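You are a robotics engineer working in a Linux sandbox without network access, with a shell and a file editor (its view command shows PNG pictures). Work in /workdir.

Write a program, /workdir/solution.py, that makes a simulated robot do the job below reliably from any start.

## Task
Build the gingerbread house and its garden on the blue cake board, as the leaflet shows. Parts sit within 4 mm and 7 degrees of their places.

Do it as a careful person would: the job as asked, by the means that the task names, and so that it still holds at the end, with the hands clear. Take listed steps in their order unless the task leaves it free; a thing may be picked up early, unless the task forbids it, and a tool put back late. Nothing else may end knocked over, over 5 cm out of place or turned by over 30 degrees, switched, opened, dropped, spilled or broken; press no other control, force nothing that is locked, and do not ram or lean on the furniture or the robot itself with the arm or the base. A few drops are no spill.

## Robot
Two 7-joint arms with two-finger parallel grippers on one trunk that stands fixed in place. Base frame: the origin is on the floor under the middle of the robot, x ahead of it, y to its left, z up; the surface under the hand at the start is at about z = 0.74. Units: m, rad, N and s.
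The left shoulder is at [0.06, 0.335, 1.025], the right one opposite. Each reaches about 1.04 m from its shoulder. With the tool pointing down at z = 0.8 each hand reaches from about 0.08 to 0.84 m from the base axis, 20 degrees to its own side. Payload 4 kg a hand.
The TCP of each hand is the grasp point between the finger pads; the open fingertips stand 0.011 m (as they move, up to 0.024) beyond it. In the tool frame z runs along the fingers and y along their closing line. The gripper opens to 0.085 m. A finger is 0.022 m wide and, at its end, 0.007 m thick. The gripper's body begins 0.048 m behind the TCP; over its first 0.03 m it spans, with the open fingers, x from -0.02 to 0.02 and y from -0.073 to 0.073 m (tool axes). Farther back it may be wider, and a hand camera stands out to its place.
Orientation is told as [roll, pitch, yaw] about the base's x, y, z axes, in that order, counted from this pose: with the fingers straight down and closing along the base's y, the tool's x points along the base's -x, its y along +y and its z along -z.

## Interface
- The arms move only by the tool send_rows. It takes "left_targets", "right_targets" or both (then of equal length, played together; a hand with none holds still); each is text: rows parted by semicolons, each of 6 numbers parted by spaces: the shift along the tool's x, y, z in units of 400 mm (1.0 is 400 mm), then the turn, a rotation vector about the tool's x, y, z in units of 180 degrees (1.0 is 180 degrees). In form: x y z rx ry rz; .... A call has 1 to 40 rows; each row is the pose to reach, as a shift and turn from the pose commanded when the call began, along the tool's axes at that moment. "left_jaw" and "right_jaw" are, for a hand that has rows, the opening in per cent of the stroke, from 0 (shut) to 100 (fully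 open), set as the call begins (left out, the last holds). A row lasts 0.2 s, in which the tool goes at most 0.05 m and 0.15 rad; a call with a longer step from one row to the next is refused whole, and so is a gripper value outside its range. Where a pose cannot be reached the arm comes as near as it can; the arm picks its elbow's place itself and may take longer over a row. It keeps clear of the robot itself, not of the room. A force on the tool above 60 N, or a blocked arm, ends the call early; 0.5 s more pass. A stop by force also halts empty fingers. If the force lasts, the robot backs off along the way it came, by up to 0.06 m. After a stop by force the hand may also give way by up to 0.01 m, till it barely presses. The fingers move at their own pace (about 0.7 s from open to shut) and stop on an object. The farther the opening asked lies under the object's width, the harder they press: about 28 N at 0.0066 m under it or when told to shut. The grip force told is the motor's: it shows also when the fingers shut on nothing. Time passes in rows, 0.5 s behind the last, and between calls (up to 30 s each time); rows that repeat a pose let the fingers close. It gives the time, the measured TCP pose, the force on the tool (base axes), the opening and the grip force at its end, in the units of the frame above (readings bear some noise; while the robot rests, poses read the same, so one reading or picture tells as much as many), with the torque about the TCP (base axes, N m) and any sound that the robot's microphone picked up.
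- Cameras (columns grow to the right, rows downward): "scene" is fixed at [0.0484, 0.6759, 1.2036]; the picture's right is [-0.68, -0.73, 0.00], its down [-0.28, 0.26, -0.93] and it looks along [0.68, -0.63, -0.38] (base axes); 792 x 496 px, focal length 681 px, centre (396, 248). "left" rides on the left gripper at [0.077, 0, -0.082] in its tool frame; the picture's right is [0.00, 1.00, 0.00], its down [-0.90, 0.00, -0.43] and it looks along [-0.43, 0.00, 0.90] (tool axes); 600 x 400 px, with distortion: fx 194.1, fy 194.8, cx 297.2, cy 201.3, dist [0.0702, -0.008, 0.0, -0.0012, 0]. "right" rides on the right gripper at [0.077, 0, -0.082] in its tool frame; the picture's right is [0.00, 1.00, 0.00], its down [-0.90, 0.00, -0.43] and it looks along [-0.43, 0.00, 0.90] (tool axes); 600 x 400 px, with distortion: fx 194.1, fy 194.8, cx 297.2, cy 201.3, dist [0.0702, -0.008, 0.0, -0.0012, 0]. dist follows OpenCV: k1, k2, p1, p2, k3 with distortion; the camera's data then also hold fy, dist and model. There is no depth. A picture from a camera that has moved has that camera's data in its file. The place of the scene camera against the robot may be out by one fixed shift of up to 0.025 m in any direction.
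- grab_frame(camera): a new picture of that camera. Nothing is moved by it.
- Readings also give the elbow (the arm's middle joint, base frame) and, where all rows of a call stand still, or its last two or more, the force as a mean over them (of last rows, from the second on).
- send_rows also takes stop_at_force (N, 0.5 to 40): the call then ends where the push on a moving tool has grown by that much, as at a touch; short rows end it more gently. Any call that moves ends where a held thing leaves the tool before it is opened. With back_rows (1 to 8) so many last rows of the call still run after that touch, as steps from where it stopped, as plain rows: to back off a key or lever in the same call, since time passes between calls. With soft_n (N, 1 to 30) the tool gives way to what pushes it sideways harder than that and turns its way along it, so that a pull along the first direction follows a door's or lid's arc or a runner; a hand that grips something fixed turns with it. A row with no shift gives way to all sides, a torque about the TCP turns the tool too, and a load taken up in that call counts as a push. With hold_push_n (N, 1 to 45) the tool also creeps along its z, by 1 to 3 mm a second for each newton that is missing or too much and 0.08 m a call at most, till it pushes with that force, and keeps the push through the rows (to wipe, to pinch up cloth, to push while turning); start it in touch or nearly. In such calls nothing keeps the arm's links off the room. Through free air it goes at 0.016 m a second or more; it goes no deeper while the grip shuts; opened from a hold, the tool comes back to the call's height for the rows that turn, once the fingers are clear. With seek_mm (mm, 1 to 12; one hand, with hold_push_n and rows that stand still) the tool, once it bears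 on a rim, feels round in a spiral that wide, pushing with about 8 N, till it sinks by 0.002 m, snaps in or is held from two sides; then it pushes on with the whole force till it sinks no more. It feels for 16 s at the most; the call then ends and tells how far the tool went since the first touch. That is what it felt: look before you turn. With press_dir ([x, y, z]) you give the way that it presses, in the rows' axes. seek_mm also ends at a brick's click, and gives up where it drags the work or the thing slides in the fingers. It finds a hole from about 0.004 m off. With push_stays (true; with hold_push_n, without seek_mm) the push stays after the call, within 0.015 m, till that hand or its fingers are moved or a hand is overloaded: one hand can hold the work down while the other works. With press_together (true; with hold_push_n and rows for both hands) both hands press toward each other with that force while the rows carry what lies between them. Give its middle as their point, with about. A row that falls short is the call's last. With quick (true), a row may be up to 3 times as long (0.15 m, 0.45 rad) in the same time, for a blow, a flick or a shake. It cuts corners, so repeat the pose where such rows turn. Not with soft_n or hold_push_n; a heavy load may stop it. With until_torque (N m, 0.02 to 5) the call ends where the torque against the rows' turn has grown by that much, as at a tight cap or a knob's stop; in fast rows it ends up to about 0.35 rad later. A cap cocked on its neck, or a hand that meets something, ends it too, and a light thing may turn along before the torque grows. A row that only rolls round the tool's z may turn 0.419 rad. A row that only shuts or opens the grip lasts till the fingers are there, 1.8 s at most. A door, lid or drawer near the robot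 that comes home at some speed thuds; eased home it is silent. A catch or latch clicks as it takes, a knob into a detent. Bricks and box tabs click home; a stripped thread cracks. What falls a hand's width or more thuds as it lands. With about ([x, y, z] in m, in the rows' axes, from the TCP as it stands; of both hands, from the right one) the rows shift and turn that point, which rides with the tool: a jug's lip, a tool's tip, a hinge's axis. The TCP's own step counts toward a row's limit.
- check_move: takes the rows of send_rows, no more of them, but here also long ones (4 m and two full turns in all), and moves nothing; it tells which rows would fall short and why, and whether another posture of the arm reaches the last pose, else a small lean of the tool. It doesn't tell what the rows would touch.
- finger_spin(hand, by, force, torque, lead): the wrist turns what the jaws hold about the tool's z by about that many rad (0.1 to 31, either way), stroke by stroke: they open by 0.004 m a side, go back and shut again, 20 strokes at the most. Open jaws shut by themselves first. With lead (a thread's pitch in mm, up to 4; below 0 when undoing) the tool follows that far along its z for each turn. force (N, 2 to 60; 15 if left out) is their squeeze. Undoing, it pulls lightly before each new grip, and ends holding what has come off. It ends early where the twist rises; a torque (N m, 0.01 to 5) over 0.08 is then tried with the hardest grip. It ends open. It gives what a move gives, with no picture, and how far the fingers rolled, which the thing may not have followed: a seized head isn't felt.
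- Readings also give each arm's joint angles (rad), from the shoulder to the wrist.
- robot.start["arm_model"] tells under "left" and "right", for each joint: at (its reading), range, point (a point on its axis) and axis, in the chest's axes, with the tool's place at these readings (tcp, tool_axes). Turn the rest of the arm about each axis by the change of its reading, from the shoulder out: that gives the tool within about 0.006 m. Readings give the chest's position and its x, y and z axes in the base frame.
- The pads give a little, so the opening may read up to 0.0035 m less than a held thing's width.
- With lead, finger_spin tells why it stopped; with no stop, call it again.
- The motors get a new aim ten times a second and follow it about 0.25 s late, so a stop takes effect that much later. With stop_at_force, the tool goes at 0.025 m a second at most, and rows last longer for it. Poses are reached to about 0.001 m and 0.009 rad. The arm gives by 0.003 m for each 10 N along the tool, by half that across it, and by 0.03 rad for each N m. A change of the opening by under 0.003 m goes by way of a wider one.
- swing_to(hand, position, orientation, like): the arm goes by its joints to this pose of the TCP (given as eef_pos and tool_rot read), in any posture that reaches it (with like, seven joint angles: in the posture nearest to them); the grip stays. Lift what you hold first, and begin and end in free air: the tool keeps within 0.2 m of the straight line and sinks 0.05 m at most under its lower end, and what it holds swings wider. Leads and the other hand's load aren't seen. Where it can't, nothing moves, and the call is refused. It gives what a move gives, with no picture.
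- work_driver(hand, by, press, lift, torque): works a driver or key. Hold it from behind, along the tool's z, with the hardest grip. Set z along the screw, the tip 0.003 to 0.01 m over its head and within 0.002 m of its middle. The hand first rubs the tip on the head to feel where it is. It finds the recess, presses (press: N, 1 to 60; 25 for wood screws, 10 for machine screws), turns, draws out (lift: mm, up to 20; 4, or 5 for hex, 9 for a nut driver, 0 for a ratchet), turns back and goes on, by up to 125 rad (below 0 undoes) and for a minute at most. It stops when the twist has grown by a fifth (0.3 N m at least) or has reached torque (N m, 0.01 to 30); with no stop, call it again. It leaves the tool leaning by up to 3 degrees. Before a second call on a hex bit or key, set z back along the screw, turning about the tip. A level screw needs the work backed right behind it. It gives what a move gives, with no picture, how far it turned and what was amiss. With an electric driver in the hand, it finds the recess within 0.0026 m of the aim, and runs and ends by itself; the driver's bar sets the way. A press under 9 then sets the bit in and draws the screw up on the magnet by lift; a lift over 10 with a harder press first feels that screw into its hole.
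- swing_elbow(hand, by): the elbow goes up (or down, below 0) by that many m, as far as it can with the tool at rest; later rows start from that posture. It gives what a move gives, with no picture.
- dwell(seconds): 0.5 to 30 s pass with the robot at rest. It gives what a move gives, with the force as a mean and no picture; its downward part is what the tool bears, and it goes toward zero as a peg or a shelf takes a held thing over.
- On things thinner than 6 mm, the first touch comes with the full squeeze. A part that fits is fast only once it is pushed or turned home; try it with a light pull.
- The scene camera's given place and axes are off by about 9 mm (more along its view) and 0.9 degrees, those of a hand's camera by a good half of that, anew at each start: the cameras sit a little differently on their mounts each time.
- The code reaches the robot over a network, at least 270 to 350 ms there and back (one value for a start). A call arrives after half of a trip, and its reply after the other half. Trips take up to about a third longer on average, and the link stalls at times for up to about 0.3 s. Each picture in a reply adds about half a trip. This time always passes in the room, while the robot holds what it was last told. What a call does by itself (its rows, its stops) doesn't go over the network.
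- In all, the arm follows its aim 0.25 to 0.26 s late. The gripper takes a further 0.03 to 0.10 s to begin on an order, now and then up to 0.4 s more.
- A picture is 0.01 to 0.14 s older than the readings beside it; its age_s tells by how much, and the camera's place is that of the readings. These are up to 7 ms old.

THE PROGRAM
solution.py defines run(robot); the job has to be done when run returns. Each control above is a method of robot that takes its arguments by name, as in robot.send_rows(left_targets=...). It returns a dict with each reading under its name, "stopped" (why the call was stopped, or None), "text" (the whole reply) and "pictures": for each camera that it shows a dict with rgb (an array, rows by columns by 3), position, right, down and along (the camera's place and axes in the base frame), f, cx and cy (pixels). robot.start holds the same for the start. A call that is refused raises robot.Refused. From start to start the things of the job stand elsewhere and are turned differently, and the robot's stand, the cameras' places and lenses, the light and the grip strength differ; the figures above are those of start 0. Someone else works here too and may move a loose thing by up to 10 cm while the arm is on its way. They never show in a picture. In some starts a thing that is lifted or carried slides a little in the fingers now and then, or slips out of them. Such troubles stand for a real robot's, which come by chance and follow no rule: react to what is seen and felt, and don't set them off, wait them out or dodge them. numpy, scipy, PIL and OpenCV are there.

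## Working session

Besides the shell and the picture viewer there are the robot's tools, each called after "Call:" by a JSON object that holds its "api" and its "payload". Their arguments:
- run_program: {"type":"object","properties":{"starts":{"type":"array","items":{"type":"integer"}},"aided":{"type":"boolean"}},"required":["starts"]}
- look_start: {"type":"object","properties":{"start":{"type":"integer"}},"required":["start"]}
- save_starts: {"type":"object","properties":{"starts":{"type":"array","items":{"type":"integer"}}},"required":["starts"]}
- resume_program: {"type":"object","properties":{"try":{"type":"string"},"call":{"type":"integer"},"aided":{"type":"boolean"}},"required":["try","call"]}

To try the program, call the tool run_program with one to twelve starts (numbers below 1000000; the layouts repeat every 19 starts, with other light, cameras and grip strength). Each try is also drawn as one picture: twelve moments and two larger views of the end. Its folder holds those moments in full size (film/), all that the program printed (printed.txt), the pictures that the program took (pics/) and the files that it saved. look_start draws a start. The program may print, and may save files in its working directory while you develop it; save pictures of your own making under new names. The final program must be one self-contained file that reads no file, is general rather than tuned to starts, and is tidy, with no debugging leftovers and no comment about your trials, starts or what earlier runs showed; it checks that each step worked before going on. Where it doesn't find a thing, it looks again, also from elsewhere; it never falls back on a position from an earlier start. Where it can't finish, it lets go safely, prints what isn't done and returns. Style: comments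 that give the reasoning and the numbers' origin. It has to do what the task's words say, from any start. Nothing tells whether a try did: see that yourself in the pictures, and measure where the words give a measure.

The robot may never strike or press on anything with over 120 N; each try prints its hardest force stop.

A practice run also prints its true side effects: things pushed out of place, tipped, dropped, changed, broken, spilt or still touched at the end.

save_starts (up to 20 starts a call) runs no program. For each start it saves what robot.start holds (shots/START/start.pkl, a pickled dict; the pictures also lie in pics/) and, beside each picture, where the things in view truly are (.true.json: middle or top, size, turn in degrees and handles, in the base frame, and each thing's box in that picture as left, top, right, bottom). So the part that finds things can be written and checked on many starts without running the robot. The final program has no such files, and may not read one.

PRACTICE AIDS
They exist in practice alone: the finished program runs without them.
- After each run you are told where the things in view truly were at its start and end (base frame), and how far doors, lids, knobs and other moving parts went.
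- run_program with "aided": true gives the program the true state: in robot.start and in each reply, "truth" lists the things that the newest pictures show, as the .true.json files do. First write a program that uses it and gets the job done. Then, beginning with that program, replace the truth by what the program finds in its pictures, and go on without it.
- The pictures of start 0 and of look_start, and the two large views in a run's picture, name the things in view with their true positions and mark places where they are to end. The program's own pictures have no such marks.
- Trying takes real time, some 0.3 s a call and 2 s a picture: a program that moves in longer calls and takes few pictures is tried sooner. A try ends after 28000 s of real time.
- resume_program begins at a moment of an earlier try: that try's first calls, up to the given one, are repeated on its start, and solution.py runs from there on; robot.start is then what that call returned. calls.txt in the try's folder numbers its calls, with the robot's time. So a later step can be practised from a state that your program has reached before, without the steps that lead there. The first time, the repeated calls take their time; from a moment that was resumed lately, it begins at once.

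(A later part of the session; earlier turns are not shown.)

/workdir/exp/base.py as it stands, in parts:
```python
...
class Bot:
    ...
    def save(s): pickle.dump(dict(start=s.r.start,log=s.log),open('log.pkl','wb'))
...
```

View /workdir/runs/024_start103/film.png

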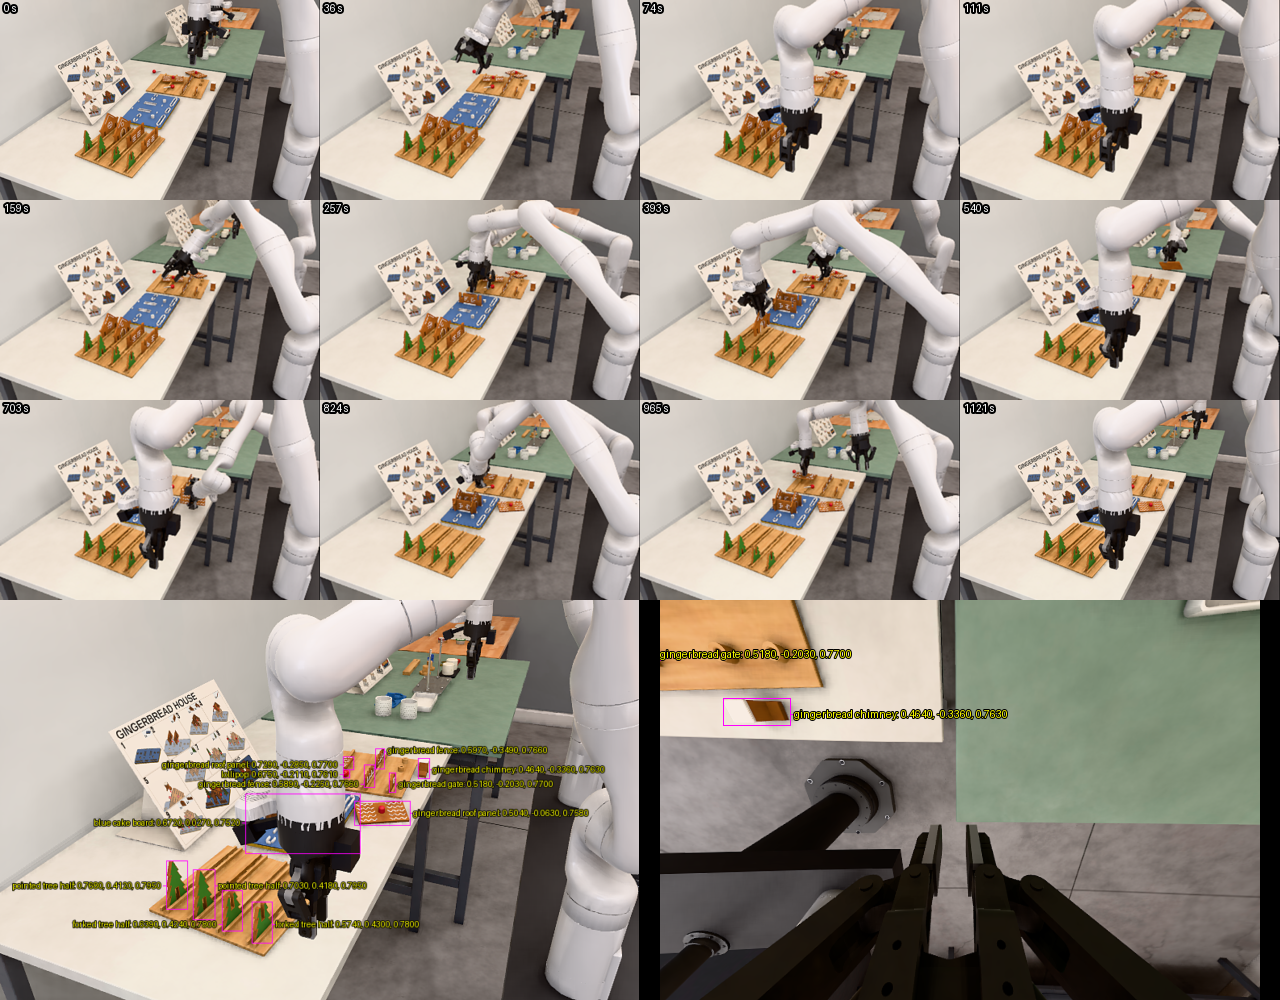

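```bash
cd /workdir; cat src/30_vision.py | sed -n 1,288p | grep -v '^$' | sed -n 25,260p; cat exp/dev.py
```

```text
        """Allows for its having moved by so much about its middle."""
        self.doubt = seen_from(shift(self.shape.middle), spreads(shifts, turns))
def white_of(rgb):
    """The camera's colour cast, from the bright grey pixels (mostly the table)."""
    pixels = rgb[::4, ::4].reshape(-1, 3).astype(float)
    grey = pixels[(pixels.min(1) > 120) & (pixels.max(1) < 245) & (np.ptp(pixels, axis=1) < 40)]
    return np.median(grey / grey[:, :1], axis=0) if len(grey) > 500 else np.full(3, np.nan)
def looks_of(rgb):
    """How much each pixel has each look (0 to 255), by colour ratios that shade hardly changes."""
    r, g, b = np.moveaxis(rgb + 8, -1, 0)
    warm, rich = np.log(r / g), np.log(r / b)
    maps = np.zeros((PLAIN + 1,) + r.shape, np.float32)
    maps[RED] = ramp(warm - .3 * rich, .35, .6)
    maps[GREEN] = ramp(warm, .18, -.05) * ramp(rich - warm, .35, .55)
    brown = ramp(rich, .25, .5) * ramp(warm, .05, .15) * (1 - maps[RED]) * (1 - maps[GREEN])
    # Biscuit and wood lie on two near curves; this line between them sorts 98 % of their pixels.
    # Beside green, biscuit is blurred into the colour of wood.
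    maps[BISCUIT] = brown * np.maximum(ramp(warm + .57 * b / r, .565, .615), cv2.dilate(maps[GREEN], np.ones((5, 5))))
    maps[WOOD] = brown - maps[BISCUIT]
    maps[BLUE] = ramp(-rich, .35, .6)
    maps[WHITE] = ramp(np.abs(rich), .55, .3) * ramp(b, 50, 90)
    maps[ICING] = ramp(cv2.morphologyEx(b, cv2.MORPH_TOPHAT, np.ones((9, 9))), 10, 45)
    maps[PLAIN] = 1
    return (maps * ramp(np.maximum(r, np.maximum(g, b)), 30, 50) * 255).astype(np.uint8)
class View:
    """Where a hand camera stands and how both hands stand in its way; with a picture once it is taken."""
    def __init__(self, arm, tools, widths, rgb=None):
        self.arm, self.tools, self.rgb = arm, tools, rgb
        self.hands = [(gripper(widths[a]), tools[a]) for a in tools]
        self.wobble, self.covers = Body(None, np.eye(4)), {}
    @cached_property
    def looks(self):
        return looks_of((self.rgb / np.nanmedian(self.arm.whites, axis=0)).astype(np.float32))
    @cached_property
    def likes(self):
        """How far each pixel speaks for each surface; one of no known look, as on a blurred edge, says little."""
        looks = np.moveaxis(self.looks[:PLAIN], 0, -1).astype(np.float32)
        unknown = np.maximum(255 - looks[..., :ICING].sum(-1, keepdims=True), 0)
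        return np.minimum(looks @ LIKE.T + .4 * unknown, 255).astype(np.uint8)
    @cached_property
    def features(self):
        points, marks = cv2.SIFT_create().detectAndCompute(cv2.cvtColor(self.rgb, cv2.COLOR_RGB2GRAY), None)
        return np.array([point.pt for point in points]), marks
    @property
    def camera(self):
        return self.tools[self.arm] @ self.arm.mount.pose @ self.wobble.pose
    def pixels(self, points):
        """Pixels of points in the camera frame, and which of them are in the picture."""
        lens = self.arm.lens
        k1, k2, p1, p2, k3 = lens['dist']
        depth = np.maximum(points[..., 2], 1)
        x, y = points[..., 0] / depth, points[..., 1] / depth
        rr = np.minimum(x * x + y * y, 4)       # the lens formula folds back far outside the picture
        grow = 1 + rr * (k1 + rr * (k2 + rr * k3))
        u = lens['f'] * (x * grow + 2 * p1 * x * y + p2 * (rr + 2 * x * x)) + lens['cx']
        v = lens['fy'] * (y * grow + 2 * p2 * x * y + p1 * (rr + 2 * y * y)) + lens['cy']
        rows, columns = lens['rgb'].shape[:2]
        return np.stack([u, v], -1), (depth > 20) & (u > 3) & (u < columns - 4) & (v > 3) & (v < rows - 4)
    def rays(self, pixels):
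        """The lines of sight of pixels, as unit vectors in the base frame."""
        lens = self.arm.lens
        matrix = np.array([(lens['f'], 0, lens['cx']), (0, lens['fy'], lens['cy']), (0, 0, 1)])
        flat = cv2.undistortPoints(np.array(pixels, float).reshape(-1, 1, 2), matrix, np.array(lens['dist']))[:, 0]
        return unit(np.c_[flat, np.ones(len(flat))]) @ self.camera[:3, :3].T
    def unexplained(self, bodies):
        """The pixels that neither a hand nor one of the bodies covers; the board and racks cover nothing."""
        rows, columns = self.rgb.shape[:2]
        grid = np.mgrid[1.5:columns:4, 1.5:rows:4].T
        eye, far = self.camera[:3, 3], None
        covered = np.zeros(grid.shape[:2], np.uint8)
        for shape, at in self.hands + [(body.shape, body.place(self)) for body in bodies if body.shape not in BASES]:
            if (shape, at.tobytes()) not in self.covers:
                far = eye + 1200 * self.rays(grid) if far is None else far
                self.covers[shape, at.tobytes()] = shape.blocks(carried(inv(at), eye[None])[0], carried(inv(at), far))
            covered |= self.covers[shape, at.tobytes()].reshape(covered.shape)
        covered = cv2.dilate(cv2.resize(covered, (columns, rows), interpolation=cv2.INTER_NEAREST), np.ones((5, 5)))
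        return (covered == 0) & (self.rgb.max(-1) > 40)
    def hidden(self, points, bodies, hands=True):
        """Which points (base frame) lie behind one of the bodies or a hand."""
        eye = self.camera[:3, 3]
        result = np.zeros(len(points), bool)
        for shape, at in self.hands * hands + [(body.shape, body.place(self)) for body in bodies]:
            back = inv(at)
            result[~result] = shape.blocks(carried(back, eye[None])[0], carried(back, points[~result]))
        return result
    def outline(self, body, bodies, every=1):
        """The body's edge points that show in this view, in its frame: places, outward ways, looks."""
        edges = {name: column[::every] for name, column in body.shape.edges.items()}
        at = body.place(self)
        into = inv(self.camera) @ at
        sight = unit(inv(into)[:3, 3] - edges['at'])
        outward = np.cross(edges['tangent'], sight)
        steep = norm(outward, axis=1) > .25     # an edge seen end on has no clear sides
        outward = unit(outward)
        first, second = dot(edges['first'], sight), dot(edges['second'], sight)
        sharp, line = edges['kind'] == SHARP, edges['kind'] == LINE
        # A sharp edge shows where one of its faces turns away, or where the two differ in look.
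        border = (first > .1) & (edges['look'] != edges['other'])
        shows = np.select([sharp, line], [border | (first * second < 0), first > .3], dot(outward, edges['first']) >= 0)
        look = np.where(sharp & ~border & (first < .1), edges['other'], edges['look'])
        toward = np.where((first > 0)[:, None], edges['second'], edges['first'])
        outward[sharp & (dot(outward, toward) < 0)] *= -1
        # The line of sight touches a ball or a rod a little nearer than its middle.
        lean = (edges['radius'] / norm(inv(into)[:3, 3] - edges['at'], axis=1))[:, None]
        radial = outward * np.sqrt(np.maximum(1 - lean ** 2, 0)) + sight * lean
        points = edges['at'] + edges['radius'][:, None] * radial
        keep = np.flatnonzero(shows & steep & (look != PLAIN) & self.pixels(carried(into, points))[1])
        # A point just outside the edge must be in plain view too, or the edge cannot be told.
        beside = carried(at, points[keep] + np.where(line[keep], 0, 1.5)[:, None] * outward[keep])
        lost = self.hidden(beside, bodies)
        # Nor can biscuit be told against biscuit behind it.
        brown = ~lost & (look[keep] == BISCUIT)
        behind = beside[brown] + 300 * unit(beside[brown] - self.camera[:3, 3])
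        lost[brown] = self.hidden(behind, [other for other in bodies if other.shape in PARTS], hands=False)
        # Nor a stick with beads or a ring near it: lines of sight are followed down to 2 mm above the board.
        for board, by in itertools.product([b for b in bodies if b.shape is BOARD and b is not body], (-2, 1.5, 4)):
            white = ~lost & (look[keep] == WHITE)
            near = carried(at, points[keep[white]] + by * outward[keep[white]])
            sights = unit(near - self.camera[:3, 3])
            lengths = (near[:, 2] - board.pose[2, 3] - 2) / np.maximum(-sights[:, 2], .1)
            lost[white] = self.hidden(near + lengths[:, None] * sights, [board], hands=False)
        keep = keep[~lost]
        if self.rgb is not None:    # black pixels are a hand's, where its model falls short
            u, v = (self.pixels(carried(into, points[keep]))[0].T + .5).astype(int)
            keep = keep[self.rgb[v, u].max(-1) > 40]
        return points[keep], outward[keep], look[keep]
    def slopes(self, body, points, outward):
        """Pixels of edge points, their run per mm outward, and the edges' answers to twists of body and camera."""
        into = inv(self.camera) @ body.place(self)
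        seen, seen_outward = carried(into, points), outward @ into[:3, :3].T
        pixels = self.pixels(seen)[0]
        run = (self.pixels(seen + .1 * seen_outward)[0] - pixels) / .1
        scale = norm(run, axis=1, keepdims=True)
        return (pixels, run / scale, scale * np.c_[outward, np.cross(points, outward)],
                -scale * np.c_[seen_outward, np.cross(seen, seen_outward)])
    def offsets(self, pixels, ways, look, reach):
        """How many pixels along its way the picture has each edge, and how clear that edge is (0 to 1)."""
        steps = np.arange(-reach - 2.5, reach + 2.6, .5)
        u, v = np.moveaxis(pixels[:, None] + steps[:, None] * ways[:, None], -1, 0).astype(np.float32)
        rows = len(self.rgb)
        colour = cv2.remap(self.rgb.astype(np.float32), u, v, cv2.INTER_LINEAR, borderMode=cv2.BORDER_REPLICATE)
        line = (look == ICING)[:, None]
        sheet = (np.where(line, BISCUIT, look[:, None]) * rows + np.clip(v, 0, rows - 1)).astype(np.float32)
        alike = cv2.remap(np.vstack(self.looks), u, sheet, cv2.INTER_LINEAR) / 255
        def near(values, by):
            return values[:, 4 + by:len(steps) - 4 + by]
        blue = colour[..., 2]
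        ridge = near(blue, 0) - (near(blue, -4) + near(blue, 4)) / 2
        change = near(colour, 2) - near(colour, -2)
        strength = np.select([line, look[:, None] == GREEN], [ridge, change @ (1, -1, 0)], norm(change, axis=-1))
        # White on the white table shows only by being brighter than its shadow.
        brighter = (look == WHITE)[:, None] * ramp(near(blue, -3) - near(blue, 3), 5, 30)
        inner, outer = np.maximum(near(alike, -3), near(alike, -4)), np.minimum(near(alike, 3), near(alike, 4))
        fits = np.where(line, np.maximum(near(alike, -4), near(alike, 4)),
                        inner * np.maximum(1 - outer / np.maximum(inner, .01), brighter))
        before, here, after = strength[:, :-2], strength[:, 1:-1], strength[:, 2:]
        clear = fits[:, 1:-1] * ramp(here, 8, 40) * ((here >= before) & (here > after))
        best = np.arange(len(pixels)), np.argmax(clear * np.exp(-(steps[5:-5] / reach) ** 2), axis=1)
        bend = np.minimum(before[best] - 2 * here[best] + after[best], -1e-6)
        return steps[5:-5][best[1]] + .25 * np.clip((before[best] - after[best]) / bend, -2, 2), clear[best]
WOBBLE = spreads(.3, .0015)     # what calibration leaves of a camera's error, anew in each view
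def weighed(slopes, trust, look):
    """Least-squares weights of edge points. Blur makes a whole outline seem up to 0.3 pixels too fat or too thin."""
    shared = trust * (look != ICING)
    return slopes.T * trust - np.outer(slopes.T @ shared, shared) / (shared.sum() + 1 / .3 ** 2)
def fit(views, movers, bodies, reaches=(6, 4, 3, 2, 2), mounts=(), start=None):
    """Moves the movers (and mounts) till their edges lie on those in the pictures.
    Each one's pose and doubt count as what is known beforehand, and are replaced by the result.
    The bodies are all that may stand in the way; the first mover may start from another pose.
    Returns for each mover how many of its edge points should show and what share of these was
    found within a pixel.
    """
    unknown = [*movers, *mounts, *(view.wobble for view in views)]
    known = [(u.pose, inv(u.doubt)) for u in (*movers, *mounts)] + [(np.eye(4), inv(WOBBLE))] * len(views)
    columns = {u: np.arange(6 * k, 6 * k + 6) for k, u in enumerate(unknown)}
    bodies = list({*bodies, *movers})
    outlines = {}
    if start is not None:
        movers[0].pose = start
    for count, reach in enumerate(reaches):
        blocks, tally = [], {mover: np.zeros(2) for mover in movers}
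        for view, mover in itertools.product(views, movers):
            if count % 2 == 0:
                outlines[view, mover] = view.outline(mover, bodies)
            points, outward, look = outlines[view, mover]
            if len(points):
                pixels, ways, by_body, by_camera = view.slopes(mover, points, outward)
                offset, clear = view.offsets(pixels, ways, look, reach)
                moving = [mover, view.wobble] + [view.arm.mount] * (view.arm.mount in mounts)
                blocks.append((np.concatenate([columns[u] for u in moving]),
                               np.hstack([by_body, by_camera, by_camera][:len(moving)]), offset, clear, look))
                tally[mover] += len(points), np.sum((clear > .3) & (np.abs(offset) < 1))
        step = np.zeros(6 * len(unknown))
        for tolerance in reach * np.array([1, .5, .3, .2, .2]):
            weight, pull = np.zeros((len(step), len(step))), np.zeros(len(step))
            for u, (before, sure) in zip(unknown, known):
                weight[np.ix_(columns[u], columns[u])] = sure
                pull[columns[u]] = sure @ twist(inv(u.pose) @ before)
            for index, slopes, offset, clear, look in blocks:
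                trust = clear / PIXEL ** 2 / (1 + ((offset - slopes @ step[index]) / tolerance / 2) ** 2) ** 2
                weights = weighed(slopes, trust, look)
                weight[np.ix_(index, index)] += weights @ slopes
                pull[index] += weights @ offset
            step = np.linalg.solve(weight, pull)
        for u in unknown:
            u.pose = u.pose @ untwist(step[columns[u]])
    doubt = inv(weight)
    for u in unknown:
        u.doubt = doubt[np.ix_(columns[u], columns[u])]
    return [(shown, found / max(shown, 1)) for shown, found in tally.values()]
def blur_of(shape, doubt):
    """The standard deviation of the shape's worst known key point."""
    slopes = np.concatenate([np.broadcast_to(np.eye(3), (len(shape.keys), 3, 3)),
                             np.cross(shape.keys[:, None], np.eye(3))], -1)
    return np.sqrt(np.einsum('kij,jl,kil->k', slopes, doubt, slopes).max())
def foreseen(view, body, bodies):
    """The blur that would be left of a body's pose after a picture from this view."""
    points, outward, look = view.outline(body, bodies, 2)
    slopes = view.slopes(body, points, outward)[2]
    gained = weighed(slopes, np.full(len(look), 1 / PIXEL ** 2), look) @ slopes
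    return blur_of(body.shape, inv(inv(body.doubt) + gained))
"""offline helpers: loads src/*.py into this namespace"""
import glob,pickle,sys,time,os
for f in sorted(glob.glob('/workdir/src/*.py')): exec(compile(open(f).read(),f,'exec'))
sys.path.insert(0,'/workdir/exp')
from mont import mont
np.set_printoptions(suppress=True,linewidth=200,precision=2)
class FakeArm:
    def __init__(s,name,lens): s.name=name; s.lens=lens; s.whites=[]; s.mount=Body(None,MOUNT,spreads((6,6,9),.012)); s.side=1 if name=='left' else -1
def tool_of(l,h): return pose(Rotation.from_euler('xyz',l[h+'_tool_rot']).as_matrix()@np.diag([-1,1,-1]),np.array(l[h+'_eef_pos'])*1000)
def load(run,usecam=1):
    L=pickle.load(open(f'/workdir/runs/{run}/log.pkl','rb'))
    A={h:FakeArm(h,L['start']['pictures'][h]) for h in('left','right')}
    V=[]
    for l in L['log']:
        if l['cam']=='scene': continue
        p=l['reply']['pictures'][l['cam']]; tools={A[h]:tool_of(l['last'],h) for h in A}
        c=pose(np.array([p['right'],p['down'],p['along']]).T,np.array(p['position'])*1000)@inv(MOUNT)
        if usecam==1: tools[A[l['cam']]]=c
        if usecam==2: tools[A[l['cam']]][:3,:3]=c[:3,:3]
        v=View(A[l['cam']],tools,{A[h]:l['last'][h+'_width']*1000 for h in A},p['rgb']); v.arm.whites.append(white_of(v.rgb)); v.tag=l['tag']; v.given=c; V.append(v)
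    return A,V,L['start']['truth']
def draw(v,movers,bodies=(),scale=3,crop=True,reach=2,pad=15):
    im=cv2.resize(v.rgb,None,fx=scale,fy=scale,interpolation=cv2.INTER_CUBIC); allp=[]
    for b in movers:
        P,O,K=v.outline(b,list({*bodies,*movers}))
        if not len(P): continue
        px,w,_,_=v.slopes(b,P,O); off,cl=v.offsets(px,w,K,reach); allp.append(px)
        for p,o,c,wi in zip(px,off,cl,w):
            q=tuple(np.round((p+.5)*scale-.5).astype(int).tolist())
            cv2.circle(im,q,1,(0,255,0) if c>.3 and abs(o)<1 else (0,255,255) if c>.3 else (255,0,255),-1)
    if crop and allp:
        a=np.vstack(allp); lo=np.maximum(a.min(0)-pad,0).astype(int)*scale; hi=(a.max(0)+pad).astype(int)*scale; im=im[lo[1]:hi[1],lo[0]:hi[0]]
    return im
def fitto(im,w,h):
    s=min(w/im.shape[1],h/im.shape[0]); return cv2.resize(im,None,fx=s,fy=s,interpolation=cv2.INTER_AREA if s<1 else cv2.INTER_CUBIC)
def ortho(v,at,ur,vr,res,step=10):
    U,W=np.meshgrid(np.arange(*ur,res),np.arange(vr[1],vr[0],-res))
    uv=v.pixels(carried(inv(v.camera)@at,np.stack([U,W,0*U],-1)))[0].astype(np.float32)
    im=cv2.remap(v.rgb,uv[...,0],uv[...,1],cv2.INTER_CUBIC)
    for a in range(-(-ur[0]//step)*step,ur[1],step):
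        x=round((a-ur[0])/res)
        if a%(2*step)==0: cv2.putText(im,str(a),(x-10,10),0,.35,(0,0,255),1)
        for b in range(-(-vr[0]//step)*step,vr[1],step):
            y=round((vr[1]-b)/res); cv2.circle(im,(x,y),1,(255,0,255) if (a%50 or b%50) else (0,255,0),-1)
    for b in range(-(-vr[0]//(2*step))*2*step,vr[1],2*step): cv2.putText(im,str(b),(0,round((vr[1]-b)/res)+4),0,.35,(0,0,255),1)
    return im
def tpose(t): return shift(np.array(t['centre'])*1000)@spin(t['yaw'])
def cal(run):
    A,V,T=load(run); bp,M=pickle.load(open('/workdir/tmp/cal.pkl','rb'))[run,1]
    for h in A: A[h].mount.pose=M[h]
    return A,V,T,Body(BOARD,bp)
def resid(v,b,bodies=(),reach=2):
    P,O,K=v.outline(b,list({*bodies,b}))
    if not len(P): return np.zeros((0,9))
    px,w,J,_=v.slopes(b,P,O); off,cl=v.offsets(px,w,K,reach); sc=norm(J[:,:3],axis=1)
    return np.c_[P,O,K,off/sc,sc][(cl>.3)&(np.abs(off)<1.6)]
SH={'gingerbread wall':WALL,'gingerbread door gable':DOOR,'gingerbread window gable':WINDOW,'forked tree half':FORKED,'pointed tree half':POINTED,'gingerbread fence':FENCE,'gingerbread gate':GATE}
def plates(T): return [Body(SH[t['name']],tpose(t)@shift((0,0,-SH[t['name']].box[1,2]/2)),spreads(3,.03)) for t in T if t['name'] in SH]
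def racks(T):
    w=sorted([t for t in T if t['name']=='gingerbread wall'],key=lambda t:t['centre'][0])[0]; g=[t for t in T if 'gate' in t['name']][0]
    return [Body(RACK,tpose(w)@shift((0,0,-28))),Body(TRAY,tpose(g)@shift((0,0,-22.5)))]
NAMED={s.name:s for s in PARTS+[BOARD,RACK,TRAY]}
class FakeRobot:
    def __init__(s,lens):
        s.start={'pictures':lens,'chest position':[0,0,1.025]}
        for h,sd in(('left',1),('right',-1)):
            s.start.update({h+'_tool_rot':[0,0,0],h+'_eef_pos':[.4,.47*sd,1.],h+'_width':.085,h+'_joint angles':[0]*7,h+'_elbow':[0,0,0]})
def bodies_of(snap,A):
    out=[]
    for name,at,arm,box in snap:
        if name=='leaflet': b=leaflet(at,box[1,1])
        elif name in NAMED: b=Body(NAMED[name],at,spreads(3,.03))
        else: continue
        b.arm=A.get(arm); out.append(b)
    return out
def vload(run,which=None):
    d=glob.glob(f'/workdir/runs/{run}')[0]; R=FakeRobot(pickle.load(open(d+'/lens.pkl','rb')))
    A={h:Arm(R,h) for h in('left','right')}; A['left'].other=A['right']; A['right'].other=A['left']
    F=sorted(glob.glob(d+'/v[0-9]*.pkl')); V={}
    last=pickle.load(open(F[-1],'rb')); mounts=pickle.load(open(d+'/end.pkl','rb'))['mounts'] if os.path.exists(d+'/end.pkl') else last['mounts']
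    for h in A: A[h].mount.pose=mounts[h]
    for f in F:
        n=int(os.path.basename(f)[1:-4])
        if which is not None and n not in which: continue
        p=pickle.load(open(f,'rb')); v=View(A[p['arm']],{A[h]:t for h,t in p['tools'].items()},{A[h]:w for h,w in p['widths'].items()},p['rgb'])
        v.arm.whites.append(p['white']); v.n=n; v.truth=p['truth']; v.bodies=bodies_of(p['bodies'],A); V[n]=v
    return A,V
def wload(run,A,name='end.pkl'):
    p=pickle.load(open(f'/workdir/runs/{run}/{name}','rb')); return bodies_of(p['bodies'] if isinstance(p,dict) else p,A)
```

```bash
cd /workdir; cat > exp/pm.py <<'E'
import sys,glob,numpy as np,cv2
from PIL import Image
run,a,b=sys.argv[1],int(sys.argv[2]),int(sys.argv[3]); C=int(sys.argv[4]) if len(sys.argv)>4 else 5
F=[f for f in sorted(glob.glob(f'runs/{run}/pics/*.png'),key=lambda f:int(f.split('/')[-1].split('_')[0])) if a<=int(f.split('/')[-1].split('_')[0])<=b]
w=1800//C; T=[]
for f in F:
    o=cv2.resize(np.array(Image.open(f).convert('RGB')),(w,w*2//3),interpolation=cv2.INTER_AREA); cv2.putText(o,f.split('/')[-1][:-4],(4,16),0,.55,(255,0,0),2); T.append(o)
while len(T)%C: T.append(T[0]*0)
Image.fromarray(np.vstack([np.hstack(T[i:i+C]) for i in range(0,len(T),C)])).save('tmp/o.png')
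E
python exp/pm.py 024_start103 365 690; grep -n 'def measure' -A48 src/30_vision.py src/40_search.py | cut -d- -f3- | head -70; grep -n 'def credit' -A25 src/*.py | cut -d- -f3-
```

```text
src/40_search.py:209:def measure(body, views, bodies, hint=None):
    """Fits a body to the pictures, near where it is thought to be; returns whether they bear it out.

    The fit is tried with a short and a long reach for the edges, from the hinted pose and, unless
    most edges are found, from those of many likely poses that agree best with the colours.
    An unlikely result must be up to a third better than a likely one.
    """
    if body.shape is LOLLIPOP and not find_stick(body, views, bodies):
        return False
    known, best, result = (body.pose, body.doubt), (0, 0), None

    def starts():
        yield known[0], (2, 2, 2)
        yield (known[0], (6, 4, 3, 2, 2)) if hint is None else (hint, (3, 2, 2))
        if best[1] < .65:
            steps = RANDOM.multivariate_normal(np.zeros(6), known[1], 3000) * RANDOM.choice((1, 2, 5), (3000, 1))
            poses = known[0] @ untwist(steps)
            witness = Witness(body.shape, views, [other for other in bodies if other is not body], body.arm)
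            for at in poses[np.argsort(-witness.judge(poses, 100)[0])[:4]]:
                yield at, (5, 3, 2, 2)

    for start, reaches in starts():
        body.pose, body.doubt = known
        shown, share = fit(views, [body], bodies, reaches, start=start)[0]
        colours, moved = credit(body, views, bodies)[0], twist(inv(known[0]) @ body.pose)
        worth = share * (1 + min(colours, 1)) * (1 - ramp(np.sqrt(moved @ inv(known[1]) @ moved), 1.5, 4.5) / 4)
        if shown > 12 and share > .4 and colours > .1 and worth > 1.03 * best[0]:
            best, result = (worth, share), (body.pose, body.doubt)
    body.pose, body.doubt = result or known
    return result is not None


def search(shape, views, bodies, low, high, floor):
    """Looks for a part between two corners; returns it as a body, or None."""
    if shape is LOLLIPOP:
        ball = search(BALL, views, bodies, low, high, floor)
        found = ball and Body(LOLLIPOP, shift(ball.middle() - LOLLIPOP.keys[1]), spreads(2, .05))
        if found:
            measure(found, nearest_views(views, ball.middle(), 5), bodies)
        return found
    best, found = 0, None
    for poses, near in sightings(shape, views, bodies, low, high, floor):
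        poses = [at for k, at in enumerate(poses) if all(shape.apart(at, other) > 4 for other in poses[:k])]
        # Half a turn leaves a roof panel as it was, but swaps the zigs and zags of its icing.
        for at in poses + [at @ ROOF.alike[1] for at in poses if shape is ROOF]:
            body = Body(shape, at, spreads(4, .1))
            shown, share = fit(near, [body], bodies, (5, 4, 3, 2))[0]
            colours, area = credit(body, near, bodies)
            if shown > 12 and share > .4 and colours > .25 and share * colours * area ** .2 > best:
src/40_search.py:142:def credit(body, views, bodies):
    """How well the pictures bear out a body's pose: its colours' share for less against, and its area."""
    others = [other for other in bodies if other is not body]
    hides = [body] + [other for other in others if other.shape in BASES]
    gain, shown = Witness(body.shape, views, others, body.arm).judge(body.pose[None], hides=hides)
    return gain[0] / max(shown[0], 1), shown[0]


def stick_scores(views, body, bodies, ways):
    """For each way from a lollipop's ball, the length (pixels) over which the pictures show a stick there.

    A stick is a white stripe that differs from what lies on either side of it, if only by its
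    shading. Where there is plainly none, a third of the length counts against the way.
    """
    scores = np.zeros(len(ways))
    for view in views:
        into = inv(view.camera) @ body.place(view)
        ball, axes = carried(into, LOLLIPOP.keys)[1], ways @ into[:3, :3].T
        points = ball + np.arange(14, 51, 3)[:, None, None] * axes
        pixels, inside = view.pixels(points)
        lengths = norm(view.pixels(points + 3 * axes)[0] - pixels, axis=-1)
        u, v = np.moveaxis((pixels + .5) * inside[..., None], -1, 0).astype(int)
        clear = inside & view.unexplained([])[v, u] & (norm(np.cross(unit(points), ball), axis=-1) > 14.5)
        clear[clear] = ~view.hidden(carried(view.camera, points[clear]), bodies, hands=False)
        beside = 3 + 1.7 * norm(points, axis=-1, keepdims=True) / view.arm.lens['f']
        across, blue = unit(np.cross(axes, points)), view.rgb[..., 2].astype(np.float32)
```

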